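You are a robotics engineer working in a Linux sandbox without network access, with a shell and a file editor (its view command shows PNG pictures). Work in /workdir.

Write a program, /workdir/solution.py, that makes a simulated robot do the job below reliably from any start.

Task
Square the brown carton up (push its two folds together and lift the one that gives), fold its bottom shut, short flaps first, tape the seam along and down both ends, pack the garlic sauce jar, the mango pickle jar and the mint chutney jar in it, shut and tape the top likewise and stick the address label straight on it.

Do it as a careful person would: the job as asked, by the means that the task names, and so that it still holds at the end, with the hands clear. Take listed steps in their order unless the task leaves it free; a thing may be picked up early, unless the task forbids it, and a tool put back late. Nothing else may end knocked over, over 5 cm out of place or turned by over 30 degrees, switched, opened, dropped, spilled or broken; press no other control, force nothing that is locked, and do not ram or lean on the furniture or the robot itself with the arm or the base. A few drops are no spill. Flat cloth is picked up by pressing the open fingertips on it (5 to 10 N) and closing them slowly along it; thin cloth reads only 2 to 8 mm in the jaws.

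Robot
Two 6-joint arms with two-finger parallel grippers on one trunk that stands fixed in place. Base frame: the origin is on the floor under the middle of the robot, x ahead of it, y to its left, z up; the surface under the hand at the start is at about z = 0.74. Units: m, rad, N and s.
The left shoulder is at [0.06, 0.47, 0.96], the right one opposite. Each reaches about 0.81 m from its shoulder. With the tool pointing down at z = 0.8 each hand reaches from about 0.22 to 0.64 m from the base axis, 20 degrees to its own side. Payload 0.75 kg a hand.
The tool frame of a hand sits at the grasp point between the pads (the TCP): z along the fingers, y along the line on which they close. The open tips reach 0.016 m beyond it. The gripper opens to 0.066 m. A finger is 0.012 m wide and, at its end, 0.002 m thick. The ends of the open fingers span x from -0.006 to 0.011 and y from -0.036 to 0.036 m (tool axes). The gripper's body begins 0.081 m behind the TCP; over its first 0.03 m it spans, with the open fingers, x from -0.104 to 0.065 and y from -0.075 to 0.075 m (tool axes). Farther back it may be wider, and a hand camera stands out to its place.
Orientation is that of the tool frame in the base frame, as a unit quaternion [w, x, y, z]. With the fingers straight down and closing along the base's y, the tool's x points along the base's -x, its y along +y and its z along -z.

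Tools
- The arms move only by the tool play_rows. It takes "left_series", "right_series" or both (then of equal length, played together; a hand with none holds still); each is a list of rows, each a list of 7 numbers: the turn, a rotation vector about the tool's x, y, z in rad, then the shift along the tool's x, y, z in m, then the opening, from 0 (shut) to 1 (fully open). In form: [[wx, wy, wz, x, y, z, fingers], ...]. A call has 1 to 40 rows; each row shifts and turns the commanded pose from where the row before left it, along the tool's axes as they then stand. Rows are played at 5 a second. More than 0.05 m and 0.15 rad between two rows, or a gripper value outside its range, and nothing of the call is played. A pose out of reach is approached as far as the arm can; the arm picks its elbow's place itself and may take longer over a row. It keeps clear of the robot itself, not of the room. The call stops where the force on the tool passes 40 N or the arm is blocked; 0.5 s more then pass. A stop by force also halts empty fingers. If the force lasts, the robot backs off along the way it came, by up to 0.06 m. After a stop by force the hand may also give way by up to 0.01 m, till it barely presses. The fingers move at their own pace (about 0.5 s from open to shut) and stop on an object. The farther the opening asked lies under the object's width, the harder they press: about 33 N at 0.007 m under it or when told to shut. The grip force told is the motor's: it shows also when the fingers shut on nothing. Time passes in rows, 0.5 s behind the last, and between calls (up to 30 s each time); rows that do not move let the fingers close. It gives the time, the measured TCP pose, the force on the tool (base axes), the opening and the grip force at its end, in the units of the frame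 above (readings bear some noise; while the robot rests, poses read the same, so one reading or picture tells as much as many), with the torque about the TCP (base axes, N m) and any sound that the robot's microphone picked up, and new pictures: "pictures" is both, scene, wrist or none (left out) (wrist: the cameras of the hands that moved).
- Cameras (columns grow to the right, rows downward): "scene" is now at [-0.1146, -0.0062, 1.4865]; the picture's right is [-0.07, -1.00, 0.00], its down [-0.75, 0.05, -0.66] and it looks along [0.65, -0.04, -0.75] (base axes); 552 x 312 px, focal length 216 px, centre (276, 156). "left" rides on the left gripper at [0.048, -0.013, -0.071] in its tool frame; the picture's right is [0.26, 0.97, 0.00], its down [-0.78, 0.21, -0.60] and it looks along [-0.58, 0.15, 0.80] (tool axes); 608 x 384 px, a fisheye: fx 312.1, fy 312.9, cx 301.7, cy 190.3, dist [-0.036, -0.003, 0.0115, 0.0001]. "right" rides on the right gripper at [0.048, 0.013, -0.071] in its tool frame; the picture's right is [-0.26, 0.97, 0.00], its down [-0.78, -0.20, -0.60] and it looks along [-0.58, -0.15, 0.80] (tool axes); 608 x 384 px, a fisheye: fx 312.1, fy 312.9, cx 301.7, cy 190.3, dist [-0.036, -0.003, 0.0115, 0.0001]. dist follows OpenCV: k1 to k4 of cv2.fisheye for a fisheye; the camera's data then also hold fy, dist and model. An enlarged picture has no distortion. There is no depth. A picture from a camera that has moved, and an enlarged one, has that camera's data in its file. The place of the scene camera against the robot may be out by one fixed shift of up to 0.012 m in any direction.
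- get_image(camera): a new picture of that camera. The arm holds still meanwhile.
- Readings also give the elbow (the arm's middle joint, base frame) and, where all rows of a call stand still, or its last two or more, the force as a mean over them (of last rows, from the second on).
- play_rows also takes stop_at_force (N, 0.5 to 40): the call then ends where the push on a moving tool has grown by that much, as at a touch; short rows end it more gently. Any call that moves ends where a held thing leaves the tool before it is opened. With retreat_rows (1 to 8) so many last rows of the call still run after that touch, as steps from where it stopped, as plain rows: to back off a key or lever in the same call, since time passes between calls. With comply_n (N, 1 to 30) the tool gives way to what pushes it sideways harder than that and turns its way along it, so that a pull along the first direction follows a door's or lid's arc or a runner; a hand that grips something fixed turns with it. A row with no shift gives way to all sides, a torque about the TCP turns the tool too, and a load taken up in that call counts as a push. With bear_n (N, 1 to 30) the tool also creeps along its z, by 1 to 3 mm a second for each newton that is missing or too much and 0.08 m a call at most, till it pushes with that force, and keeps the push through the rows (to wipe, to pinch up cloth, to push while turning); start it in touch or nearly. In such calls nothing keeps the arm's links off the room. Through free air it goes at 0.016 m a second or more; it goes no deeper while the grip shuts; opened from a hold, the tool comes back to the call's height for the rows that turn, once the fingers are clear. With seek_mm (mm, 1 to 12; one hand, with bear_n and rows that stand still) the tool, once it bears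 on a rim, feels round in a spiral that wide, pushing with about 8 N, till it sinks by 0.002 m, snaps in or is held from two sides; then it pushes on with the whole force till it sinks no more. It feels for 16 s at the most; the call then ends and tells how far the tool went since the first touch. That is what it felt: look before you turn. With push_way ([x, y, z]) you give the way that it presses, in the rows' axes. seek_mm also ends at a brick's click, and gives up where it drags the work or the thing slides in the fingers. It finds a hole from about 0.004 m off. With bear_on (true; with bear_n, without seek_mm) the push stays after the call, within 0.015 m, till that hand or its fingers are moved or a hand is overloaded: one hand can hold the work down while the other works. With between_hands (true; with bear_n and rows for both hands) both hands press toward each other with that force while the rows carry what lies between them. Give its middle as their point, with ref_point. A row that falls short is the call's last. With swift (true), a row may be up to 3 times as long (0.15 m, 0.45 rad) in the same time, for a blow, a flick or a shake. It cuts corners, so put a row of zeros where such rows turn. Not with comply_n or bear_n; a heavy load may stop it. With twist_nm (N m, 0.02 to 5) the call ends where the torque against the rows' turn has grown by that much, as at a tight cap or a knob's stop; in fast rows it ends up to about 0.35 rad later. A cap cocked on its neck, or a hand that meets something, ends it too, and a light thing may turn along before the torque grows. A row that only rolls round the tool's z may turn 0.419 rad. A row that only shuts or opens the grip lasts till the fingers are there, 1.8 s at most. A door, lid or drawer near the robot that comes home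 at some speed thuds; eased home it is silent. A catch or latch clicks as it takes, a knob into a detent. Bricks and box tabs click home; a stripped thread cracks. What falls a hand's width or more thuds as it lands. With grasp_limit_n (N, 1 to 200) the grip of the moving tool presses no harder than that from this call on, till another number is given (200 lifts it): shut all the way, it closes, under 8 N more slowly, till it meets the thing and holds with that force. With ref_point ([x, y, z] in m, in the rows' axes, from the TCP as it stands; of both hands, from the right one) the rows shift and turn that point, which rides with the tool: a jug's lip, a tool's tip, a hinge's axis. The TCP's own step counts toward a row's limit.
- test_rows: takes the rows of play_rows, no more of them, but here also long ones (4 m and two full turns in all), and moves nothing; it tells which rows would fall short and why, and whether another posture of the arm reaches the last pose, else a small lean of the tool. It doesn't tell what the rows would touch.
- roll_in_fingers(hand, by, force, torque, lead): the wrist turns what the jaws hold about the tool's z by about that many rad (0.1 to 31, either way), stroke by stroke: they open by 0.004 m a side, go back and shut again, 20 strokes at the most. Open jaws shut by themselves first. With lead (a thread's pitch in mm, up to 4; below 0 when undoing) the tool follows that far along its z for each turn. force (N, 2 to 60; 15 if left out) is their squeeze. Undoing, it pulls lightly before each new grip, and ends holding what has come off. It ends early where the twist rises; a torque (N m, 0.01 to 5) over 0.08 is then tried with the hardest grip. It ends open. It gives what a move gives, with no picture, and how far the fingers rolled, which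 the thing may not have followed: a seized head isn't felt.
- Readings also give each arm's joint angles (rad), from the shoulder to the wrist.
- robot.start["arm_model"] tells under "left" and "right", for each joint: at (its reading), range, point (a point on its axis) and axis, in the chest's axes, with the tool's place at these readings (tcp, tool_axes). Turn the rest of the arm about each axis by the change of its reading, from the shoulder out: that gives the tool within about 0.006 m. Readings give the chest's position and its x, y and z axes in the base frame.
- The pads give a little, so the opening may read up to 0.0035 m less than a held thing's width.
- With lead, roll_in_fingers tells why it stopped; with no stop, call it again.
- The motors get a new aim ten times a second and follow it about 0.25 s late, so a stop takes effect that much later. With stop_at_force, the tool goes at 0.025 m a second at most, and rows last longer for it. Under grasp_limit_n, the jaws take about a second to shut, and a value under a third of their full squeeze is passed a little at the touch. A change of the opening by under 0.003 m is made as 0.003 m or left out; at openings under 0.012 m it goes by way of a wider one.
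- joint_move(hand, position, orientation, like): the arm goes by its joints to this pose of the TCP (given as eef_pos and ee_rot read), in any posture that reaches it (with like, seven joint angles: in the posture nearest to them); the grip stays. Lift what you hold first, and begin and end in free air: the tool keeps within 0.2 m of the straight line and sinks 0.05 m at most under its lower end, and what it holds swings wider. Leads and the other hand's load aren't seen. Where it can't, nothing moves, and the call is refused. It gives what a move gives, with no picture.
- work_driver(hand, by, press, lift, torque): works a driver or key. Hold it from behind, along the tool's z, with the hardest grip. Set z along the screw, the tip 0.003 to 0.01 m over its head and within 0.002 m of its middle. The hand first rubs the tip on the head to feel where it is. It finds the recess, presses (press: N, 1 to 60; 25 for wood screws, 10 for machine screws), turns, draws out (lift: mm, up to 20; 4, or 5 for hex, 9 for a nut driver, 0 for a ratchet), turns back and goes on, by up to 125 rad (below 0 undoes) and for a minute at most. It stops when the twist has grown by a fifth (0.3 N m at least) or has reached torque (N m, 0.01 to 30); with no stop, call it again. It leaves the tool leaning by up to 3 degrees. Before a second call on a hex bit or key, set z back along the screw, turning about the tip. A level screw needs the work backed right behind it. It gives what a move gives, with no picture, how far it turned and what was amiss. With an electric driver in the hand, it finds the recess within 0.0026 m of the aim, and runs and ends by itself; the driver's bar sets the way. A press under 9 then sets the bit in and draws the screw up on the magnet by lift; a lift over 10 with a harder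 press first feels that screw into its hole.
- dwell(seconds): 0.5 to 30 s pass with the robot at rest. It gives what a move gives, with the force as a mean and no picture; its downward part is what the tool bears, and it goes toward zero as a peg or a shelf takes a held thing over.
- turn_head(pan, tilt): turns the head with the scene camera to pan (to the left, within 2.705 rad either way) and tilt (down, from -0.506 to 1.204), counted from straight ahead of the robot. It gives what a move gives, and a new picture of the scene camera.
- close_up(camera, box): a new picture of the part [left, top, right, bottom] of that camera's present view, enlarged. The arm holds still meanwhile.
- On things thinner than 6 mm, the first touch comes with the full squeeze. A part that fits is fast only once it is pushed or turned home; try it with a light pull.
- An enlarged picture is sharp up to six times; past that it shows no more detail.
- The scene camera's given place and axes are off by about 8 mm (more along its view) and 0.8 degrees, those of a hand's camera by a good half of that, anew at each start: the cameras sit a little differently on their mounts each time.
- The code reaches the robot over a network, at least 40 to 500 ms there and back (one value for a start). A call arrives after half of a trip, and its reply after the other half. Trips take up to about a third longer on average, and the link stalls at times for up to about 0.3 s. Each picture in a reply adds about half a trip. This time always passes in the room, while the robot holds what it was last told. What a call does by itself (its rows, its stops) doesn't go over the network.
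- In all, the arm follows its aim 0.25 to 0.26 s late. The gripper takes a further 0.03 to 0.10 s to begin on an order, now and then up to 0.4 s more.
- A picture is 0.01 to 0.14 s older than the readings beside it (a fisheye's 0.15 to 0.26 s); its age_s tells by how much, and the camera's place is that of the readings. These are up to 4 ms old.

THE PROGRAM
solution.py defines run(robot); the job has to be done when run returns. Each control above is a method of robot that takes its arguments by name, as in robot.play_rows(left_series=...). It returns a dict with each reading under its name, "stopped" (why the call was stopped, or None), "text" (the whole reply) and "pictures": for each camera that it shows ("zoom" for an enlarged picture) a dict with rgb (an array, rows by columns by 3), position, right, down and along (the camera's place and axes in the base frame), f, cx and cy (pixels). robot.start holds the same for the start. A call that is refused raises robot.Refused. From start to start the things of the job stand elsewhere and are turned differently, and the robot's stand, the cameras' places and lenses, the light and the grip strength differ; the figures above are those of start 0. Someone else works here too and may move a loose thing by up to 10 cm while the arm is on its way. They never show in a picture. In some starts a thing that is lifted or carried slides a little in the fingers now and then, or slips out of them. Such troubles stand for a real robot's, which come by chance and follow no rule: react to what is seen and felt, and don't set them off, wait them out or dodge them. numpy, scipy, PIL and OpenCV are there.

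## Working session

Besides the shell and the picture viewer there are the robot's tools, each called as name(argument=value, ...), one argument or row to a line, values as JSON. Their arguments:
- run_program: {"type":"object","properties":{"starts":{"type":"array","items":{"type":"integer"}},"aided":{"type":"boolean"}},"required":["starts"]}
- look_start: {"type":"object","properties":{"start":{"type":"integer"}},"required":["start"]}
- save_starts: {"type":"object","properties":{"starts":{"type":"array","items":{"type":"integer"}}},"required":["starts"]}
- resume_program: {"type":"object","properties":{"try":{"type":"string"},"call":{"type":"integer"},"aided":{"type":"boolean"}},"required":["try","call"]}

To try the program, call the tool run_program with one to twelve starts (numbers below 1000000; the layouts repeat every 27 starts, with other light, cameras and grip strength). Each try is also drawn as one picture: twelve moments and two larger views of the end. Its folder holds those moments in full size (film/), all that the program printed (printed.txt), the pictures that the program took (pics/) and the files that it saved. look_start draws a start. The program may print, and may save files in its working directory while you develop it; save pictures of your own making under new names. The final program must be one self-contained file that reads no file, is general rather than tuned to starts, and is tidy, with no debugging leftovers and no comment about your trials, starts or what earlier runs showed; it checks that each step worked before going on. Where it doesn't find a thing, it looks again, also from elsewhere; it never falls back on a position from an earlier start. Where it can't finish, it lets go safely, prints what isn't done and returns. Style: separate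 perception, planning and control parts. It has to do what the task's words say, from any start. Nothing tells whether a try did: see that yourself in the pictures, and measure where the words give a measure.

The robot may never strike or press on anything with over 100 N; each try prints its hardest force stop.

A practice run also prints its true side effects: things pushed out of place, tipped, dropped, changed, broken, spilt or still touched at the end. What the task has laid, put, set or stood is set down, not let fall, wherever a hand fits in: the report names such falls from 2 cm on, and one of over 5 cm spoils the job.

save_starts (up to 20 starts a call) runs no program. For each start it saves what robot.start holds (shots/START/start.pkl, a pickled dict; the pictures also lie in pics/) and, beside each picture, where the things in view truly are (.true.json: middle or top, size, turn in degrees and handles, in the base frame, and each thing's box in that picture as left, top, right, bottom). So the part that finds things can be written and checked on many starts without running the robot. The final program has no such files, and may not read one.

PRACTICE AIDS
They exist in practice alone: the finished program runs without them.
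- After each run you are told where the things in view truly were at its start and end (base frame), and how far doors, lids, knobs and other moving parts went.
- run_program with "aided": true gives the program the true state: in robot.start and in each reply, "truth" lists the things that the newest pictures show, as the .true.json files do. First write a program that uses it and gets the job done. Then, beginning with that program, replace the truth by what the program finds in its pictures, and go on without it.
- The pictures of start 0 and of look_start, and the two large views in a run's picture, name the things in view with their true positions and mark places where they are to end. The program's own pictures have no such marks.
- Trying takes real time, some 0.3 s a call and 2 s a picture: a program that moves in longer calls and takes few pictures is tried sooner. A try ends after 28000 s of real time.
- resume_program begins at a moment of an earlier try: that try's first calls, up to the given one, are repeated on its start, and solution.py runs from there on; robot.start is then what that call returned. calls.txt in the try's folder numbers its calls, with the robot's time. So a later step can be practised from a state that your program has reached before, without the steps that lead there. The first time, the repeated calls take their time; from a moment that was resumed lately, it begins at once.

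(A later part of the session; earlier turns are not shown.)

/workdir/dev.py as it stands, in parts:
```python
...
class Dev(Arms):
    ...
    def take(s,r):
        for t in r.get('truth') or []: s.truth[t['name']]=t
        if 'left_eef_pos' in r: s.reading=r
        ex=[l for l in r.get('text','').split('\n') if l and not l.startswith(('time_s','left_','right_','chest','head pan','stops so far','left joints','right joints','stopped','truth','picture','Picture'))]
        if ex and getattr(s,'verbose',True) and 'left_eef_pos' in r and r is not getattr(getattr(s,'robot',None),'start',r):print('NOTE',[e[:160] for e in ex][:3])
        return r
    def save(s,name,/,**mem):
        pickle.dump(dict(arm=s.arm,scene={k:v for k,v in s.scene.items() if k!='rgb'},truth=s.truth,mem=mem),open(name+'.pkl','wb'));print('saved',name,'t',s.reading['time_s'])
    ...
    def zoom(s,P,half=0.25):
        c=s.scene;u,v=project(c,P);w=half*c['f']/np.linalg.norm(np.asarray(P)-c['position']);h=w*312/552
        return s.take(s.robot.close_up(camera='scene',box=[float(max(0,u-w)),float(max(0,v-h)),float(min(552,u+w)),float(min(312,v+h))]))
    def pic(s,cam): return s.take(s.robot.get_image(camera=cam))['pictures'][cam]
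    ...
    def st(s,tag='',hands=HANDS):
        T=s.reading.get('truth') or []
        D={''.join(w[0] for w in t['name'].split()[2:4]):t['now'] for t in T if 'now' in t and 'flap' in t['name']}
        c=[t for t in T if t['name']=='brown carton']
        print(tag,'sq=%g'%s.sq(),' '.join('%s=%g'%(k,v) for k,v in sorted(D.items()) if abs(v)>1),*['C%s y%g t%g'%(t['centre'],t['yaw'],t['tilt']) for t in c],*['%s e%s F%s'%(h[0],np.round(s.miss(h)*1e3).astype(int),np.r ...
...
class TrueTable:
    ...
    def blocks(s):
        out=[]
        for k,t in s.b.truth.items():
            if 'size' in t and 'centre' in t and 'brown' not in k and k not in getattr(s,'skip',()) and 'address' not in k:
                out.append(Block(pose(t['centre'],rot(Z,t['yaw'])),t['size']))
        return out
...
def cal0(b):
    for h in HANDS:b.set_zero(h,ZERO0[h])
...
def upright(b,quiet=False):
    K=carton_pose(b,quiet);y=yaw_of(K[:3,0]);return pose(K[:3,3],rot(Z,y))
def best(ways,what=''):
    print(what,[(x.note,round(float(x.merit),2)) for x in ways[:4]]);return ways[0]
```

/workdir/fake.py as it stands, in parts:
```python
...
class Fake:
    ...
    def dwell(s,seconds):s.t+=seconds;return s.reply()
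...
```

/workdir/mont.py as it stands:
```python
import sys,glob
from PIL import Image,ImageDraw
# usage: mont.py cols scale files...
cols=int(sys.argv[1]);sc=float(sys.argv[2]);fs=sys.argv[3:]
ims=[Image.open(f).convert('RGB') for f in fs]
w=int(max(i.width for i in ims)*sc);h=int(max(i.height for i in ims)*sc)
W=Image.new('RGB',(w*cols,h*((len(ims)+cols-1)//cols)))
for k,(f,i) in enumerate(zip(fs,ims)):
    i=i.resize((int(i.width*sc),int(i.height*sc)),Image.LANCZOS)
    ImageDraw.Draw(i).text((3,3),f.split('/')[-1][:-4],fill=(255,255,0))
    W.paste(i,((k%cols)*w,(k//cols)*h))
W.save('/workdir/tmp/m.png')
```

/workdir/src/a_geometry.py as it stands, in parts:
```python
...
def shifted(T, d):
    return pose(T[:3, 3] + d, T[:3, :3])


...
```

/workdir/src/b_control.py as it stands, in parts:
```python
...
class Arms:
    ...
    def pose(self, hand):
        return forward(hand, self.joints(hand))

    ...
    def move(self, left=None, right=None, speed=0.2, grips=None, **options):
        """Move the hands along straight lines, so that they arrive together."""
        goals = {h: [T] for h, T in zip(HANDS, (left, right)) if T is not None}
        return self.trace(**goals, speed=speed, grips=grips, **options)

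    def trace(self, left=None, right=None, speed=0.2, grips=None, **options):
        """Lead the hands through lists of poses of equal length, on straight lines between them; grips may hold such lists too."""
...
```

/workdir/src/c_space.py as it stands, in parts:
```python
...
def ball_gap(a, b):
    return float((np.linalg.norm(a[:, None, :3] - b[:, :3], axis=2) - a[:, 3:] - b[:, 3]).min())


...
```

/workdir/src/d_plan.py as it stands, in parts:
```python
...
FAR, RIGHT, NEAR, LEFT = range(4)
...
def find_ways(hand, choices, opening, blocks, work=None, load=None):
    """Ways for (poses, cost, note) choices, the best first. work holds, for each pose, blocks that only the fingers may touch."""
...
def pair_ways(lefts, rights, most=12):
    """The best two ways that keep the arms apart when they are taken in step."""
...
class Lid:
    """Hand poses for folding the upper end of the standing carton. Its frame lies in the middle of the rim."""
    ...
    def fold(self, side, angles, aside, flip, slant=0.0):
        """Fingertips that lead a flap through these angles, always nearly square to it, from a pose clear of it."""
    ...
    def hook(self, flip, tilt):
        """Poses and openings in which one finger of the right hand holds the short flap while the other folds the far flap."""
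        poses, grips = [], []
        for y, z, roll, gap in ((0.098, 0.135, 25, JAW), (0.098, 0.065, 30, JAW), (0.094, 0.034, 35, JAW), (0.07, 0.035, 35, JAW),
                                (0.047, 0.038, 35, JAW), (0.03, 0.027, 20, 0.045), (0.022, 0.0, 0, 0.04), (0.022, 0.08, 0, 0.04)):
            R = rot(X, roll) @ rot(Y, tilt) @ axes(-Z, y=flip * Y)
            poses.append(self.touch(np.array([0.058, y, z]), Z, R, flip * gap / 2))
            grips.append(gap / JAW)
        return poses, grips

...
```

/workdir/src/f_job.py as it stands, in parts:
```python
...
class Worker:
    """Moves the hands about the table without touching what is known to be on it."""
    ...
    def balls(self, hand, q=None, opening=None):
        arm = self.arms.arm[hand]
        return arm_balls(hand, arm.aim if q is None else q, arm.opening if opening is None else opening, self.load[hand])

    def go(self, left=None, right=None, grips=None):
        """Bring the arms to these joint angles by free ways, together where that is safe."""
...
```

```bash
cd /workdir; cat src/e_see.py src/f_job.py dev.py fake.py last.sh film.sh
```

```text
from d_plan import *

# ======================================================================
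# Perception: pictures
# ======================================================================


class View:
    """A picture and the camera that took it. Colours are told by their tint: log red/green and green/blue against the table's."""

    def __init__(self, picture, T=None, table_tint=None):
        self.rgb = np.asarray(picture["rgb"])
        self.given = pose(picture["position"], Rotation.from_matrix(
            np.column_stack([picture["right"], picture["down"], picture["along"]])).as_matrix())
        self.T = self.given if T is None else T
        self.f = np.array([picture["f"], picture.get("fy") or picture["f"]])
        self.centre = np.array([picture["cx"], picture["cy"]]) - 0.5
        self.dist = picture["dist"] if picture.get("model") == "fisheye" else None
        self.log = np.log(cv2.GaussianBlur(self.rgb.astype(np.float32), (0, 0), 0.7) + 6)
        ratios = self.log[..., :2] - self.log[..., 1:]
        if table_tint is None:
            lit = ratios[(self.log[..., 1] > 4.2) & (ratios[..., 1] > -0.05)]
            table_tint = np.median(lit[lit[:, 0] <= np.percentile(lit[:, 0], 12)], axis=0)
        self.table_tint = table_tint
        self.tint = ratios - table_tint
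        self.brown = np.clip((self.tint.sum(axis=2) - 0.03) / 0.49, 0, 1)

    def _bend(self, t):
        k, s = self.dist, t * t
        return 1 + s * (k[0] + s * (k[1] + s * (k[2] + s * k[3])))

    def project(self, points, T=None):
        T = self.T if T is None else T
        p = (np.asarray(points, float) - T[:3, 3]) @ T[:3, :3]
        if self.dist is None:
            return self.centre + self.f * p[..., :2] / np.maximum(p[..., 2:], 1e-3)
        r = np.linalg.norm(p[..., :2], axis=-1, keepdims=True) + 1e-12
        t = np.arctan2(r, p[..., 2:])
        return self.centre + self.f * p[..., :2] * t * self._bend(np.minimum(t, 1.5)) / r

    def rays(self, pixels):
        v = (np.asarray(pixels, float) - self.centre) / self.f
        z = np.ones_like(v[..., :1])
        if self.dist is not None:
            t = d = np.linalg.norm(v, axis=-1, keepdims=True) + 1e-12
            for _ in range(6):
                t = d / self._bend(t)
            v, z = v / d * np.sin(t), np.cos(t)
        return np.concatenate([v, z], -1) @ self.T[:3, :3].T

    def on_level(self, pixels, height):
        v = self.rays(pixels)
        return self.T[:3, 3] + v * (height - self.T[2, 3]) / np.minimum(v[..., 2:], -1e-3)

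    def inside(self, pixels, margin=2):
        return ((pixels >= margin) & (pixels < np.array(self.rgb.shape[1::-1]) - 1 - margin)).all(axis=-1)

    def sample(self, image, pixels):
        grid = pixels.astype(np.float32)
        return cv2.remap(image, grid[..., 0], grid[..., 1], cv2.INTER_LINEAR, borderMode=cv2.BORDER_CONSTANT)


# ======================================================================
# Perception: fitting the carton's panels to pictures
# ======================================================================

def edge_samples(halves, step=0.012):
    """Points on the edges of boxes: the box, the point and the edge's direction in its axes."""
    owner, points, ways = [], [], []
    for i, half in enumerate(halves):
        for axis, s, t in itertools.product(range(3), (-1, 1), (-1, 1)):
            n = int(2 * half[axis] / step)
            if n:
                p = np.tile(half * np.roll([0, s, t], axis), (n, 1))
                p[:, axis] = half[axis] * (2 * (np.arange(n) + 0.5) / n - 1)
                owner += [i] * n
                points.append(p)
                ways.append(np.tile(np.eye(3)[axis], (n, 1)))
    return np.array(owner), np.vstack(points), np.vstack(ways)


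def placed(poses, owner, points):
    return np.einsum("nij,nj->ni", poses[owner, :3, :3], points) + poses[owner, :3, 3]


def first_hits(origin, rays, poses, halves):
    """How far each ray goes till it meets a box (infinite if it meets none), and which."""
    start = np.einsum("bji,bj->bi", poses[:, :3, :3], origin - poses[:, :3, 3])[:, None]
    way = rays @ poses[:, :3, :3] + 1e-12
    a, b = (-halves[:, None] - start) / way, (halves[:, None] - start) / way
    near, far = np.minimum(a, b).max(axis=2), np.maximum(a, b).min(axis=2)
    near = np.where((near <= far) & (near > 0), near, np.inf)
    return near.min(axis=0), near.argmin(axis=0)


def match_outline(view, poses, halves, samples, reach):
    """Points on the model's outline, the picture's normals there, and where brown ends along them."""
    owner, points, ways = samples
    world = placed(poses, owner, points)
    pixels = view.project(world)
    tangent = view.project(placed(poses, owner, points + 0.001 * ways)) - pixels
    normal = tangent[:, ::-1] * [1, -1] / (np.linalg.norm(tangent, axis=1, keepdims=True) + 1e-9)
    solid = [np.isfinite(first_hits(view.T[:3, 3], view.rays(pixels + k * normal), poses, halves)[0]) for k in (-0.3, 0.3, -4, 4)]
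    keep = (solid[0] != solid[1]) & (solid[0] == solid[2]) & (solid[1] == solid[3]) & view.inside(pixels)
    normal *= np.where(solid[0], 1, -1)[:, None]
    keep = np.flatnonzero(keep)
    if not len(keep):
        return keep, np.zeros((0, 2)), np.zeros(0), 0
    steps = np.arange(-reach - 4, reach + 5)
    line = pixels[keep, None] + steps[:, None] * normal[keep, None]
    brown, light = view.sample(view.brown, line), view.sample(view.log[..., 1], line)
    seen = view.inside(line)
    fall = brown[:, 2:-6] + brown[:, 3:-5] - brown[:, 5:-3] - brown[:, 6:-2]
    good = (brown[:, :-8] > 0.7) & (brown[:, 8:] < 0.5) & (light[:, 8:] > light[:, :-8] - 0.6) & (light[:, 8:] > 3.9)
    score = fall * (good & seen[:, :-8] & seen[:, 8:]) * (1 - 0.5 * np.abs(steps[4:-4]) / reach)
    best, row = np.clip(score.argmax(axis=1), 1, 2 * reach - 1), np.arange(len(keep))
    before, peak, after = (fall[row, best + k] for k in (-1, 0, 1))
    offset = best - reach + np.clip((after - before) / (2 * np.maximum(2 * peak - before - after, 1e-3)), -1, 1)
    found = score[row, best] > 0.3
    return keep[found], normal[keep[found]], ((pixels[keep] * normal[keep]).sum(axis=1) + offset)[found], len(keep)


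def gauss_newton(misfit, x, rounds=3):
    """Lessen misfit(x), which gives errors that may hold outliers and errors that are sure, both in standard deviations."""
    for _ in range(rounds):
        loose, sure = misfit(x)
        errors = np.r_[loose, sure]
        slopes = np.column_stack([(np.concatenate(misfit(x + d)) - errors) / 1e-3 for d in np.eye(len(x)) * 1e-3])
        weight = np.r_[1 / (1 + (loose / 2) ** 2), np.ones(len(sure))]
        normal = slopes.T @ (slopes * weight[:, None])
        x = x - np.linalg.solve(normal, slopes.T @ (weight * errors))
    return x, normal


def fit_outline(views, build, count, reaches):
    """Fit count numbers, each about 0 +- 1, so that build's panels and camera poses match the views. Also the share that matches."""
    x = np.zeros(count)
    samples = edge_samples(build(x)[1])
    for reach in reaches:
        poses, halves, cameras = build(x)
        matches = []
        for view, T in zip(views, cameras):
            view.T = T
            matches.append(match_outline(view, poses, halves, samples, reach))

        def misfit(x):
            poses, _, cameras = build(x)
            errors = [(view.project(placed(poses, samples[0][i], samples[1][i]), T) * normal).sum(axis=1) - goal
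                      for view, T, (i, normal, goal, _) in zip(views, cameras, matches)]
            return np.concatenate(errors) / max(reach / 4, 0.7), x

        x, normal = gauss_newton(misfit, x)
    for view, T in zip(views, build(x)[2]):
        view.T = T
    return x, normal, misfit(x)[0] * max(reach / 4, 0.7), matches


def nudged(T, x):
    """A pose shifted by the first three numbers and turned about its origin by the last three."""
    return pose(T[:3, 3] + x[:3], rot_exp(x[3:6]) @ T[:3, :3])


def lying_flat(middle, yaw, square=2.0):
    """The pose of the carton when it lies on its front wall."""
    return pose([middle[0], middle[1], TABLE + CARD + HINGE_SHORT / 2 * np.sin(np.radians(square))], rot(Z, yaw) @ rot(X, -90))
from b_control import *
from d_plan import *

# ======================================================================
# The job
# ======================================================================

HOME = {"left": pose([0.25, 0.42, 1.08], axes(lean(X, 10), x=-X)), "right": pose([0.25, -0.42, 1.08], axes(lean(X, 10), x=-X))}
OTHER = {"left": "right", "right": "left"}


class Worker:
    """Moves the hands about the table without touching what is known to be on it."""

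    def __init__(self, arms, table):
        self.arms, self.table = arms, table
        self.load = {h: None for h in HANDS}

    def balls(self, hand, q=None, opening=None):
        arm = self.arms.arm[hand]
        return arm_balls(hand, arm.aim if q is None else q, arm.opening if opening is None else opening, self.load[hand])

    def go(self, left=None, right=None, grips=None):
        """Bring the arms to these joint angles by free ways, together where that is safe."""
        goals = {h: q for h, q in zip(HANDS, (left, right)) if q is not None}
        grips = {h: (grips or {}).get(h, self.arms.arm[h].opening) for h in HANDS}
        wide = {h: max(grips[h], self.arms.arm[h].opening) for h in HANDS}
        blocks = self.table.blocks() + self.table.carton_blocks() + [TABLE_TOP]
        for order in itertools.permutations(goals):
            where, routes = {h: self.arms.arm[h].aim for h in HANDS}, {}
            try:
                for h in order:
                    other = self.balls(OTHER[h], where[OTHER[h]], wide[OTHER[h]])

                    def gap(q):
                        balls = self.balls(h, q, wide[h])
                        return min(room_gap(balls, blocks), own_gap(h, balls), ball_gap(balls, other))

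                    routes[h] = find_route(where[h], goals[h], gap)
                    where[h] = goals[h]
                break
            except Trouble:
                routes = None
        if routes is None:
            raise Trouble("there is no free way for the arms")
        swept = [np.vstack([self.balls(h, q, wide[h]) for a, b in zip([self.arms.arm[h].aim] + r, r) for q in between(a, b, 0.2)])
                 for h, r in routes.items()]
        turns = [routes] if len(routes) == 2 and ball_gap(*swept) > 0.02 else [{h: r} for h, r in routes.items()]
        for turn in turns:
            if not self.arms.swing(**turn, grips=grips):
                raise Trouble("an arm was stopped on its way")

    def home(self, *hands):
        self.go(**{h: postures(h, HOME[h])[0] for h in hands or HANDS})

    def carry(self, start, end, roll, bottom, top):
        """Squeeze the carton between the hands by its short walls, roll it and set it down."""
        arms = self.arms
        path = turning_path(start, end, roll, bottom, top)
        left, right = plan_squeeze(path, bottom, top, self.table.blocks(), 0.012)
        print("carry", left.note, left.merit, right.note, right.merit)
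        self.go(left.path[0], right.path[0], grips={"left": 0.0, "right": 1.0})
        arms.trace(left.poses[1:3], right.poses[1:3], speed=0.05)
        arms.st("squeezed")
        arms.trace(left.poses[3:-3], right.poses[3:-3], speed=0.12)
        arms.st("rolled")
        arms.move(shifted(left.poses[-3], -0.003 * Z), shifted(right.poses[-3], -0.003 * Z), speed=0.05)
        arms.st("down")
        arms.trace(left.poses[-2:], right.poses[-2:], speed=0.05)
        arms.st("free")
import sys,time,pickle
sys.path.insert(0,'/workdir/src')
from b_control import *
from lib import project,ray,hit
np.set_printoptions(precision=4,suppress=True,linewidth=170)
class Dev(Arms):
    def __init__(s,robot,state=None):
        s.truth={};s.scene=robot.start.get('pictures',{}).get('scene');s.take(robot.start);s.ncall=0
        if state is None: Arms.__init__(s,robot)
        else:
            s.robot=robot;s.halted=None;d=pickle.load(open(state,'rb'));s.arm=d['arm'];s.scene=d['scene'];s.truth={**d['truth'],**s.truth};s.mem=d.get('mem')
            for h in HANDS:
                if not hasattr(s.arm[h],'zero'):s.arm[h].zero=np.zeros(6)
    def take(s,r):
        for t in r.get('truth') or []: s.truth[t['name']]=t
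        if 'left_eef_pos' in r: s.reading=r
        ex=[l for l in r.get('text','').split('\n') if l and not l.startswith(('time_s','left_','right_','chest','head pan','stops so far','left joints','right joints','stopped','truth','picture','Picture'))]
        if ex and getattr(s,'verbose',True) and 'left_eef_pos' in r and r is not getattr(getattr(s,'robot',None),'start',r):print('NOTE',[e[:160] for e in ex][:3])
        return r
    def save(s,name,/,**mem):
        pickle.dump(dict(arm=s.arm,scene={k:v for k,v in s.scene.items() if k!='rgb'},truth=s.truth,mem=mem),open(name+'.pkl','wb'));print('saved',name,'t',s.reading['time_s'])
    def play(s,paths,**kw):
        ok=Arms.play(s,paths,**kw)
        if not ok:print('HALTED',s.halted[:150])
        return ok
    def zoom(s,P,half=0.25):
        c=s.scene;u,v=project(c,P);w=half*c['f']/np.linalg.norm(np.asarray(P)-c['position']);h=w*312/552
        return s.take(s.robot.close_up(camera='scene',box=[float(max(0,u-w)),float(max(0,v-h)),float(min(552,u+w)),float(min(312,v+h))]))
    def pic(s,cam): return s.take(s.robot.get_image(camera=cam))['pictures'][cam]
    def sq(s):
        for t in s.reading.get('truth') or []:
            if t['name'] in('brown carton left wall','brown carton right wall'):return t['now']
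            if t['name']=='brown carton back wall':return 180-t['now']
        return -1
    def st(s,tag='',hands=HANDS):
        T=s.reading.get('truth') or []
        D={''.join(w[0] for w in t['name'].split()[2:4]):t['now'] for t in T if 'now' in t and 'flap' in t['name']}
        c=[t for t in T if t['name']=='brown carton']
        print(tag,'sq=%g'%s.sq(),' '.join('%s=%g'%(k,v) for k,v in sorted(D.items()) if abs(v)>1),*['C%s y%g t%g'%(t['centre'],t['yaw'],t['tilt']) for t in c],*['%s e%s F%s'%(h[0],np.round(s.miss(h)*1e3).astype(int),np.round(s.reading[h+'_wrist_force']).astype(int)) for h in hands])
    def cframe(s):
        c=s.truth['brown carton'];C=np.array(c['centre']);C[2]=0.74;u=heading(c['yaw']);return C,u,np.cross(Z,u)
    def goto(s,left=None,right=None,grips=None):
        return s.swing(**{h:[postures(h,T)[0]] for h,T in zip(HANDS,(left,right)) if T is not None},grips=grips)
def campose(h,pos,tgt,near=None):
    m=1 if h=='right' else -1
    Rt=np.column_stack([unit([-0.26*m,0.97,0]),unit([-0.78,-0.2*m,-0.6]),unit([-0.58,-0.15*m,0.8])])
    al=unit(np.asarray(tgt)-pos);best=None
    for k in range(0,360,10):
        dn=rot(al,k)@unit(np.cross(al,[0.3,0.9,0.1]));Rw=np.column_stack([np.cross(dn,al),dn,al])
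        U,_,V=np.linalg.svd(Rw@Rt.T);T=put([0.048,0.013*m,-0.071],pos,U@V)
        for q in postures(h,T)[:1]:
            if within_limits(q,0.1):
                c=T[2,2]+0.1*abs(q[5])+0.1*abs(q[3])
                if best is None or c<best[0]:best=(c,T)
def best_posture(h,poses):
    best=None
    for q0 in postures(h,poses[0]):
        q=q0;m=9
        for T in poses:
            q=inverse(h,T,q)
            if q is None:m=-9;break
            m=min(m,(q-JOINT_LOW).min(),(JOINT_HIGH-q).min(),abs(q[4])-0.1)
        if best is None or m>best[0]:best=(m,q0)
    return best
ROLLER=np.array([0.1415,-0.0505,0])
def gunpose(p,s,psi):
    t=np.radians(psi);gg=-(np.cos(t)*s+np.sin(t)*Z);ll=-np.sin(t)*s+np.cos(t)*Z
    return put(ROLLER,p,np.column_stack([gg,ll,np.cross(gg,ll)]))

def wzoom(b,h,P,half):
    c=b.pic(h);u,v=project(c,P);w=max(40,half*c['f']/np.linalg.norm(np.asarray(P)-c['position']));hh=w*0.7
    return b.robot.close_up(camera=h,box=[float(max(0,u-w)),float(max(0,v-hh)),float(min(608,u+w)),float(min(384,v+hh))])
def gunfit(t,guess):
    c=np.array(t['centre']);h=np.array(t['handles'][0])-c
    def f(v):
        R=rot_exp(v)@guess[:3,:3]
        return np.r_[(R@[-0.094,-0.017,0]-h)*1e3,np.degrees(np.arccos(R[2,2]))-t['tilt'],((yaw_of(R[:,0])-t['yaw']+180)%360-180)*np.hypot(*R[:2,0])]
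    r=least_squares(f,np.zeros(3)+1e-3);return pose(c,rot_exp(r.x)@guess[:3,:3])
from f_job import *
class TrueTable:
    def __init__(s,b):s.b=b;s.ends=(FLAP,FLAP);s.K=None
    def blocks(s):
        out=[]
        for k,t in s.b.truth.items():
            if 'size' in t and 'centre' in t and 'brown' not in k and k not in getattr(s,'skip',()) and 'address' not in k:
                out.append(Block(pose(t['centre'],rot(Z,t['yaw'])),t['size']))
        return out
    def carton_blocks(s):return [] if s.K is None else [carton_block(s.K,*s.ends)]
    def find(s):
        T=s.b.truth;now={t['name'] for t in s.b.reading.get('truth') or []}
        g=lambda n:np.array(T['brown carton '+n]['centre'])
        s.K=carton_pose(s.b);return s.K
def carton_pose(b,quiet=False):
    """Fit the tube's pose to whatever parts the newest truth lists."""
    L={t['name'][13:]:t for t in b.reading['truth'] if t['name'].startswith('brown carton') and 'inside' not in t['name']}
    th=np.radians(b.sq());e=np.array([np.cos(th),-np.sin(th),0])*0.07
    mid={'':np.array([0,0.0018,0])-e,'front':np.array([0,0.0018,0])-e,'back':e-[0,0.0018,0],'left':np.array([-0.1068,0,0]),'right':np.array([0.1068,0,0])}
    M=[];P=[]
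    for n,t in L.items():
        w=n.split()
        if not w or w[1]=='wall':M.append(mid[w[0] if w else '']);P.append(t['centre'])
        else:M.append(mid[w[0]]+Z*0.0505*(1 if w[1]=='top' else -1));P.append(t['pivot'])
    M=np.array(M);P=np.array(P);U,S,V=np.linalg.svd((P-P.mean(0)).T@(M-M.mean(0)));R=U@np.diag([1,1,np.linalg.det(U@V)])@V
    K=pose(P.mean(0)-R@M.mean(0),R)
    if not quiet:print('K',K[:3,3],'yaw %.1f'%yaw_of(K[:3,0]),'z',K[:3,2],'n',len(M),'res %.4f'%np.abs(apply(K,M)-P).max())
    return K
def explain(way,tab):
    names=[k for k,t in tab.b.truth.items() if 'size' in t and 'centre' in t and 'brown' not in k and k not in getattr(tab,'skip',()) and 'address' not in k]
    print(way.hand,way.note,'merit %.2f'%way.merit)
    for q,balls in zip(way.path,way.balls):
        g={n.split()[-2][:5]:room_gap(balls,[bl]) for n,bl in zip(names,tab.blocks())};g['own']=own_gap(way.hand,balls);g['table']=room_gap(balls[FINGERS:],[TABLE_TOP])
        print('   ',q.round(2),'ease %.2f'%ease(way.hand,q),{k:round(float(v),3) for k,v in g.items() if v<0.04})
from e_see import *
def draw(v,poses,halves,scale=1,col=(0,0,255)):
    im=cv2.resize(v.rgb,None,fx=scale,fy=scale,interpolation=cv2.INTER_CUBIC).copy();o,p,w=edge_samples(halves,0.004);W=placed(poses,o,p);d=W-v.T[:3,3];n=np.linalg.norm(d,axis=1)
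    vis=first_hits(v.T[:3,3],d/n[:,None],poses,halves)[0]>n-0.001
    for x,y in ((v.project(W[vis])+0.5)*scale-0.5).round().astype(int):
        if 0<=x<im.shape[1] and 0<=y<im.shape[0]:im[y,x]=col
    return im
def show(ims,cols,name='/workdir/tmp/m.png'):
    H=max(i.shape[0] for i in ims);W=max(i.shape[1] for i in ims);ims=[np.pad(i,((0,H-i.shape[0]),(0,W-i.shape[1]),(0,0))) for i in ims];ims+=[ims[0]*0]*(-len(ims)%cols)
    cv2.imwrite(name,np.vstack([np.hstack(ims[i:i+cols]) for i in range(0,len(ims),cols)])[...,::-1])
def truth_of(n):
    import json
    th={}
    for c in('left','right','scene'):
        for t in json.load(open(f'/workdir/shots/{n}/pics/000_{c}.true.json'))['things']:th[t['name']]=t
    return th

ZERO0={'left':np.radians([-0.1,-0.3,0.3,-0.4,0.1,-2.0]),'right':np.radians([-1.7,-0.6,0.5,4.6,-0.2,-1.8])}
def cal0(b):
    for h in HANDS:b.set_zero(h,ZERO0[h])
def flap_tip(K,end,i,alpha,r,tilt,ysign=1,off=0.0):
    """open fingertips on the outer face of a flap folded by alpha"""
    out=K[:3,:3]@[Y,X,-Y,-X][i];up=end*K[:3,2];t=np.radians(alpha)
    hinge=K[:3,3]+up*(HALF[2]-CARD*(i%2))+out*(HALF[1-i%2]-CARD/2)
    d=up*np.cos(t)-out*np.sin(t);n=out*np.cos(t)+up*np.sin(t)
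    R=axes(lean(-out,tilt),x=ysign*out)
    return put([0,0,TIP],hinge+d*r+n*(CARD/2+0.006*abs(R[:,0]@n)+off),R)

def upright(b,quiet=False):
    K=carton_pose(b,quiet);y=yaw_of(K[:3,0]);return pose(K[:3,3],rot(Z,y))
def best(ways,what=''):
    print(what,[(x.note,round(float(x.merit),2)) for x in ways[:4]]);return ways[0]
"""Kinematic dry run of solution.py: python3 fake.py START [state.pkl]"""
import sys,pickle,json,runpy,os
sys.path.insert(0,'/workdir')
from dev import *
class Fake:
    class Refused(Exception):pass
    def __init__(s,n,state=None):
        s.start=pickle.load(open(f'/workdir/shots/{n}/start.pkl','rb'));s.pics=s.start['pictures'];s.t=0;s.calls=0
        th={}
        for c in('left','right','scene'):
            for t in json.load(open(f'/workdir/shots/{n}/pics/000_{c}.true.json'))['things']:th[t['name']]=t
        s.truth=list(th.values());s.start['truth']=s.truth
        s.q={h:np.array(s.start[h+'_joint angles'])[[0,1,3,4,5,6]] for h in HANDS};s.g={h:1 for h in HANDS}
        s.T={h:forward(h,s.q[h]) for h in HANDS};s.way={h:np.zeros(6) for h in HANDS};s.m=dict(s.q)
        if state:
            d=pickle.load(open(state,'rb'));s.truth=list(d['truth'].values());s.start['truth']=s.truth
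            for h in HANDS:
                a=d['arm'][h];s.T[h]=a.command;s.q[h]=inverse(h,a.command,a.aim);s.g[h]=a.opening;s.m[h]=a.aim-getattr(a,'zero',0)
            s.start={**s.start,**s.reply()}
    def reply(s,**k):
        r=dict(time_s=round(s.t,1),stopped=None,text='',pictures={},truth=s.truth);s.calls+=1
        for h in HANDS:
            T=forward(h,s.m[h]);x,y,z,w=Rotation.from_matrix(T[:3,:3]).as_quat()
            r.update({h+'_eef_pos':list(T[:3,3]),h+'_ee_rot':[w,x,y,z],h+'_wrist_force':[0,0,0],h+'_torque':[0,0,0],h+'_finger_gap':s.g[h]*JAW,h+'_grasp_force':0,h+'_joint angles':list(np.insert(s.m[h],2,0))})
        r.update(k);return r
    def play_rows(s,left_series=None,right_series=None,**k):
        for h,rows in zip(HANDS,(left_series,right_series)):
            for r in rows or []:
                assert len(rows)<=40 and np.linalg.norm(r[:3])<=0.15 and np.linalg.norm(r[3:6])<=0.05 and 0<=r[6]<=1,r
                s.T[h]=s.T[h]@pose(r[3:6],rot_exp(r[:3]));q=inverse(h,s.T[h],s.q[h])
                assert within_limits(q,0),(h,q)
                if np.abs(q-s.q[h]).max()>0.6:print('JUMP',h,s.q[h],q)
                s.q[h]=q;s.g[h]=r[6];sag,band=joint_lag(h,q);s.m[h]=np.clip(s.m[h],q+sag-band,q+sag+band)
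        s.t+=0.2*len(left_series or right_series)+0.7
        return s.reply()
    def joint_move(s,hand,position,orientation,like=None):
        w,x,y,z=orientation;s.T[hand]=pose(position,Rotation.from_quat([x,y,z,w]).as_matrix());s.q[hand]=inverse(hand,s.T[hand],np.array(like)[[0,1,3,4,5,6]]);s.t+=0.9;return s.reply()
    def dwell(s,seconds):s.t+=seconds;return s.reply()
    def get_image(s,camera):
        c=dict(s.pics[camera])
        if camera!='scene':
            T0=forward(camera,np.array(pickle.load(open('/workdir/shots/0/start.pkl','rb'))[camera+'_joint angles'])[[0,1,3,4,5,6]]);c=dict(pickle.load(open('/workdir/shots/0/start.pkl','rb'))['pictures'][camera]);D=forward(camera,s.m[camera])@np.linalg.inv(T0)
            c['position']=apply(D,c['position'])
            for k in('right','down','along'):c[k]=D[:3,:3]@c[k]
        return dict(pictures={camera:c},text='')
    def close_up(s,camera,box):
        assert box[0]<box[2] and box[1]<box[3],box
        return dict(pictures={'zoom':s.get_image(camera)['pictures'][camera]},text='')
    def turn_head(s,pan,tilt):return s.reply(pictures={'scene':s.pics['scene']})
if __name__=='__main__':
    f=Fake(int(sys.argv[1]),sys.argv[2] if len(sys.argv)>2 else None);os.chdir('/workdir/tmp')
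    runpy.run_path('/workdir/solution.py')['run'](f);print('dry run ok: t=%.0f calls=%d'%(f.t,f.calls))
#!/bin/bash
# last.sh cols scale [pattern] : montage of the newest run's pictures
d=$(ls -d /workdir/runs/* | sort | tail -1)
rm -f /workdir/tmp/m.png; python3 /workdir/mont.py $1 $2 $(ls $d/pics/*.png | grep -v /000_ | grep -E "${3:-.}")
#!/bin/bash
# film.sh [x0 y0 x1 y1 fractions] : crop of the twelve moments of the newest run
d=${D:-$(ls -d /workdir/runs/* | sort | tail -1)}
python3 - "$d" "$@" <<'P'
import sys,glob
from PIL import Image,ImageDraw
d=sys.argv[1];f=[float(v) for v in sys.argv[2:]] or [0.27,0.15,0.77,0.72]
fs=sorted(glob.glob(d+'/film/*.png'));ims=[Image.open(x).convert('RGB') for x in fs];W,H=ims[0].size
ims=[i.crop((int(f[0]*W),int(f[1]*H),int(f[2]*W),int(f[3]*H))) for i in ims];w=330;h=int(ims[0].height*w/ims[0].width)
M=Image.new('RGB',(w*4,h*3))
for k,i in enumerate(ims):
    i=i.resize((w,h),Image.LANCZOS);ImageDraw.Draw(i).text((3,3),fs[k].split('/')[-1][:-4],fill=(255,255,0));M.paste(i,(k%4*w,k//4*h))
M.save('/workdir/tmp/m.png');print(W,H)
P
tail -1 $d/calls.txt
```

resume_program(
  try="042_start0",
  call=70,
  aided=true,
)

```text
start 0: the program ran to its end; ended at 149 s after 24 calls; force stops 0; side effects: carton left bottom is still touched; carton back bottom is still touched; carton front bottom is still touched; picture: runs/048_start0/film.png
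truly, at the start (base frame, m): brown carton middle [0.442, -0.068, 0.742], turned -69.0 degrees; garlic sauce jar middle [0.42, 0.348, 0.782], turned -90.0 degrees; brown carton inside top [0.401, -0.085, 0.813], turned -69.0 degrees; mango pickle jar middle [0.42, 0.268, 0.782], turned -90.0 degrees; mint chutney jar middle [0.42, 0.188, 0.782], turned -90.0 degrees; address label middle [0.56, 0.224, 0.815], turned -101.0 degrees; brown carton left bottom flap middle [0.353, -0.066, 0.748], turned to 0.0 degrees (shut 90.0, open 0.0); brown carton front bottom flap middle [0.362, -0.1, 0.742], turned to 0.0 degrees (shut 90.0, open 0.0); brown carton left wall middle [0.429, -0.036, 0.748], turned to 2.0 degrees (shut 90.0, open 0.0); brown carton left top flap middle [0.506, -0.006, 0.748], turned to 0.0 degrees (shut 90.0, open 0.0); brown carton front top flap middle [0.523, -0.037, 0.742], turned to 0.0 degrees (shut 90.0, open 0.0); brown carton back bottom flap middle [0.413, -0.23, 0.751], turned to 0.0 degrees (shut 90.0, open 0.0); brown carton back wall middle [0.493, -0.199, 0.751], turned to 178.0 degrees (shut 90.0, open 0.0); preserves board middle [0.42, 0.268, 0.744], turned -90.0 degrees; brown carton back top flap middle [0.574, -0.167, 0.751], turned to 0.0 degrees (shut 90.0, open 0.0); label feeder middle [0.592, 0.217, 0.777], turned -101.0 degrees
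truly, at the end (base frame, m): brown carton middle [0.306, -0.088, 0.861], turned -89.0 degrees; garlic sauce jar middle [0.42, 0.348, 0.782], turned -90.0 degrees; brown carton inside top [0.377, -0.087, 0.906], turned -89.0 degrees; mango pickle jar middle [0.42, 0.268, 0.782], turned -90.0 degrees; mint chutney jar middle [0.42, 0.188, 0.782], turned -90.0 degrees; address label middle [0.56, 0.224, 0.815], turned -101.0 degrees; brown carton left bottom flap middle [0.378, -0.012, 0.9], turned to 102.5 degrees (shut 90.0, open 0.0); brown carton right bottom flap middle [0.376, -0.155, 0.91], turned to 87.2 degrees (shut 90.0, open 0.0); brown carton back bottom flap middle [0.446, -0.08, 0.948], turned to 3.9 degrees (shut 90.0, open 0.0); brown carton left wall middle [0.377, 0.023, 0.861], turned to 92.6 degrees (shut 90.0, open 0.0); brown carton front bottom flap middle [0.309, -0.088, 0.947], turned to 5.5 degrees (shut 90.0, open 0.0); brown carton back wall middle [0.449, -0.08, 0.861], turned to 87.4 degrees (shut 90.0, open 0.0); brown carton right wall middle [0.379, -0.191, 0.861], turned to 92.6 degrees (shut 90.0, open 0.0); brown carton left top flap middle [0.377, 0.023, 0.779], turned to 0.0 degrees (shut 90.0, open 0.0); brown carton front top flap middle [0.312, -0.088, 0.775], turned to 9.7 degrees (shut 90.0, open 0.0); brown carton right top flap middle [0.379, -0.191, 0.779], turned to -0.0 degrees (shut 90.0, open 0.0)
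truly, parts that move: brown carton left bottom flap turns from 90 (shut) to 0 (open) degrees: 0 at the start, 0 to 102.5 on the way, 102.5 at the end; brown carton front bottom flap turns from 90 (shut) to 0 (open) degrees: 0 at the start, 0 to 5.5 on the way, 5.5 at the end; brown carton left wall turns from 90 (shut) to 0 (open) degrees: 2 at the start, 2 to 92.6 on the way, 92.6 at the end; brown carton left top flap turns from 90 (shut) to 0 (open) degrees: 0 at the start, 0 to 0 on the way, 0 at the end; brown carton front top flap turns from 90 (shut) to 0 (open) degrees: 0 at the start, 0 to 9.7 on the way, 9.7 at the end; brown carton back bottom flap turns from 90 (shut) to 0 (open) degrees: 0 at the start, -1.2 to 13 on the way, 3.9 at the end; brown carton back wall turns from 90 (shut) to 0 (open) degrees: 178 at the start, 87.4 to 178 on the way, 87.4 at the end; brown carton back top flap turns from 90 (shut) to 0 (open) degrees: 0 at the start, -0.5 to 0 on the way, -0.5 at the end
left [(1, 0.69), (-1, 0.69)]
right [(1, 0.69), (-1, 0.69), (1, 0.66), (-1, 0.66)]
shorts sq=89 bb=-1.2 ft=2.9 lb=97.8 rb=97.3 C[0.335, -0.086, 0.861] y-79 t90 l e[-1  0  2] F[-4  5  5] r e[4 2 3] F[4 0 9]
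hook [((-1, 55), 1.0), ((-1, 55), 1.0), ((-1, 45), 0.83), ((-1, 45), 0.83)]
[0.084, 0.1, 0.105, 0.105, 0.1, 0.098, 0.107, 0.073]
1 sq=89 bb=-1.2 ft=2.8 lb=100.8 rb=55.5 C[0.335, -0.086, 0.861] y-79 t90 l e[ 0 -2  8] F[ 5 -3 15] r e[ 3 -1  1] F[2 0 6]
2 sq=89 bb=-1.2 ft=2.8 lb=100.7 rb=93.3 C[0.335, -0.086, 0.861] y-79 t90 l e[-1 -1  7] F[ 3 -2 13] r e[3 2 4] F[4 0 8]
3 sq=90.4 bb=3.6 ft=4.5 lb=100.7 rb=88.3 C[0.33, -0.088, 0.861] y-81 t90 l e[-3 -3  7] F[ 1 -1 12] r e[ 5 -1  7] F[15  7 -2]
4 sq=92.6 bb=9 fb=2.6 ft=5.7 lb=101.5 rb=87.4 C[0.322, -0.089, 0.861] y-84 t89 l e[-4 -4  7] F[ 0 -1 12] r e[ 6 -2  6] F[16  5 -3]
5 sq=92.6 bb=12.7 fb=3.3 ft=8.3 lb=101.2 rb=87.2 C[0.318, -0.089, 0.861] y-85 t90 l e[-5 -4  7] F[ 1 -2 12] r e[10 -2  9] F[-6 -4  6]
6 sq=92.6 bb=3.9 fb=5.5 ft=9.7 lb=102.5 rb=87.2 C[0.306, -0.088, 0.861] y-89 t90 l e[-5 -4  7] F[-1 -1 12] r e[10 -5  7] F[-7 -5  4]
saved far t 149.0
```

```bash
cd /workdir; ./last.sh 3 0.8
```

```text
(no output)
```

View /workdir/tmp/m.png

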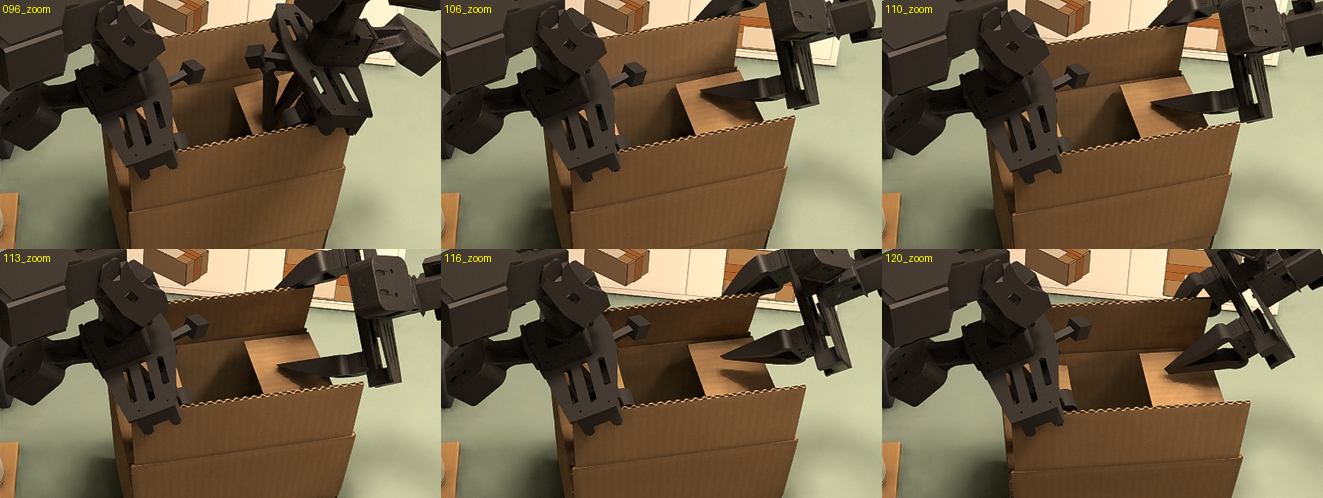

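```bash
cd /workdir; ./film.sh 0.3 0.1 0.7 0.6; ls runs/048_start0/ runs/048_start0/film
```

```text
640 400
94 149.0 s dwell
runs/048_start0/:
calls.txt
far.pkl
film
film.png
pics
printed.txt
solution.py

runs/048_start0/film:
00_112s.png
01_118s.png
02_118s.png
03_124s.png
04_124s.png
05_132s.png
06_132s.png
07_140s.png
08_140s.png
09_148s.png
10_148s.png
11_149s.png
```

View /workdir/runs/048_start0/film.png

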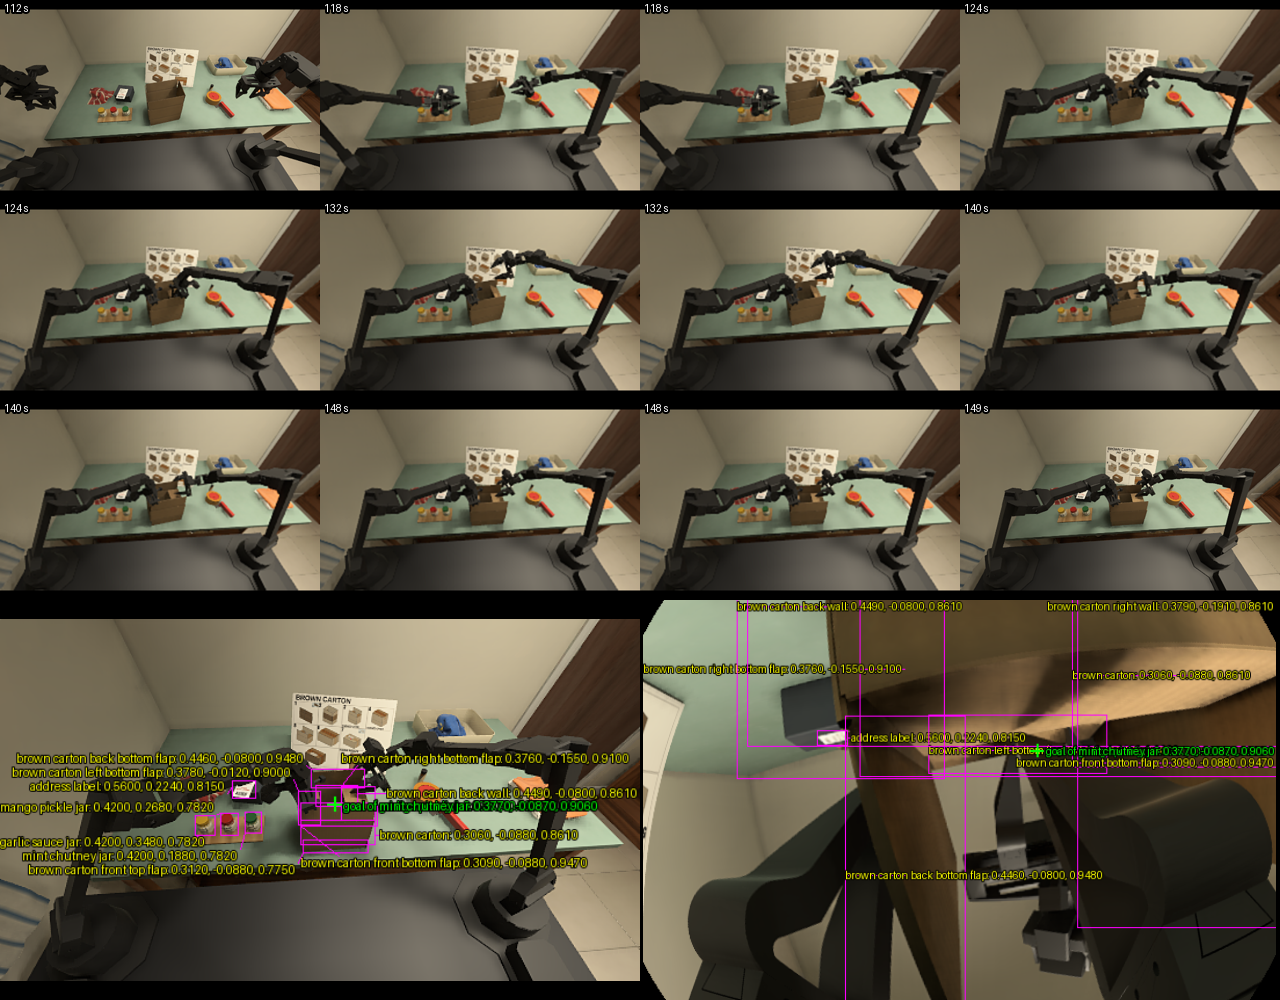

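```bash
cd /workdir; python3 - <<'P'
s=open('src/d_plan.py').read()
old=s[s.index("        for y, z, roll, gap in ((0.098"):s.index("            R = rot(X, roll) @ rot(Y, tilt)")]
new='''        for y, z, roll, gap in ((0.1, 0.135, 25, JAW), (0.1, 0.065, 30, JAW), (0.1, 0.029, 32, JAW), (0.067, 0.015, 42, 0.031),
                                (0.05, 0.031, 38, 0.04), (0.035, 0.034, 28, 0.05), (0.024, 0.018, 10, 0.05), (0.02, -0.001, 0, 0.045),
                                (0.02, 0.08, 0, 0.045)):
'''
s=s.replace(old,new);open('src/d_plan.py','w').write(s)
P
cat > solution.py <<'P'
import sys
sys.path.insert(0,'/workdir')
from dev import *
def run(robot):
    b=Dev(robot,'/workdir/runs/042_start0/stood.pkl');cal0(b);tab=TrueTable(b);w=Worker(b,tab)
    tab.K=K=pose([0.4085,-0.0708,0.861],rot(Z,-80));lid=Lid(K);B=tab.blocks()
    def rep(t,z=True):
        if z:b.pic('right')
        b.take(robot.dwell(seconds=0.5));b.st(t)
    A=[0,15,30,45,60,75,90,100]
    work=[lid.blocks([0,a,0,a]) for a in [0]+A]
    ways={h:find_ways(h,[(lid.fold(s,A,-0.025*Y,f),0,f) for f in(1,-1)],0.55,B,work) for h,s in(('left',LEFT),('right',RIGHT))}
    l,r=pair_ways(ways['left'],ways['right'])
    w.go(l.path[0],r.path[0],grips={'left':0.55,'right':0.55})
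    b.trace(l.poses[1:],r.poses[1:],speed=0.06);b.zoom(K[:3,3]+0.05*Z,0.22);rep('shorts',False)
    tab.K=K=upright(b);lid=Lid(K)
    b.move(left=shifted(l.poses[-1],-0.005*Z));b.move(right=shifted(r.poses[-1],0.1*Z+0.02*K[:3,0]))
    ways=[]
    for f in(1,-1):
        for t in(45,55):
            P,G=lid.hook(f,t);ways+=find_ways('right',[(P,0,(f,t))],G,B,[lid.blocks([a,s,0,100]) for a,s in zip((0,0,0,35,35,45,70,90,60),(60,60,90,90,90,90,90,90,90))])
    r=best(sorted(ways,key=lambda w:-w.merit),'hook');print([round(ball_gap(x,l.balls[-1]),3) for x in r.balls])
    w.go(right=r.path[0],grips={'right':1.0})
    for i in range(1,8):
        b.trace(right=r.poses[i:i+1],grips={'right':r.grips[i:i+1]},speed=0.04);rep(i,i>1)
    b.zoom(K[:3,3]+0.05*Z,0.22);rep('end',False)
    b.save('far')
P
python3 fake.py 0 runs/042_start0/stood.pkl | tail -12
```

```text
hook [((-1, 55), 1.0), ((1, 55), 0.98), ((-1, 45), 0.84), ((1, 45), 0.84)]
[0.095, 0.107, 0.113, 0.106, 0.108, 0.103, 0.102, 0.108, 0.077]
1 sq=85.2 bb=-1.2 ft=1.1 rb=-1.4 C[0.337, -0.077, 0.861] y-80 t90 l e[0 0 0] F[0 0 0] r e[ 4 -1  0] F[0 0 0]
2 sq=85.2 bb=-1.2 ft=1.1 rb=-1.4 C[0.337, -0.077, 0.861] y-80 t90 l e[0 0 0] F[0 0 0] r e[ 4 -2  0] F[0 0 0]
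3 sq=85.2 bb=-1.2 ft=1.1 rb=-1.4 C[0.337, -0.077, 0.861] y-80 t90 l e[0 0 0] F[0 0 0] r e[ 4 -1  0] F[0 0 0]
4 sq=85.2 bb=-1.2 ft=1.1 rb=-1.4 C[0.337, -0.077, 0.861] y-80 t90 l e[0 0 0] F[0 0 0] r e[ 4 -1  0] F[0 0 0]
5 sq=85.2 bb=-1.2 ft=1.1 rb=-1.4 C[0.337, -0.077, 0.861] y-80 t90 l e[0 0 0] F[0 0 0] r e[ 3 -1 -1] F[0 0 0]
6 sq=85.2 bb=-1.2 ft=1.1 rb=-1.4 C[0.337, -0.077, 0.861] y-80 t90 l e[0 0 0] F[0 0 0] r e[ 4 -1  0] F[0 0 0]
7 sq=85.2 bb=-1.2 ft=1.1 rb=-1.4 C[0.337, -0.077, 0.861] y-80 t90 l e[0 0 0] F[0 0 0] r e[ 4 -1  0] F[0 0 0]
end sq=85.2 bb=-1.2 ft=1.1 rb=-1.4 C[0.337, -0.077, 0.861] y-80 t90 l e[0 0 0] F[0 0 0] r e[ 4 -1  0] F[0 0 0]
saved far t 33.7
dry run ok: t=34 calls=22
```

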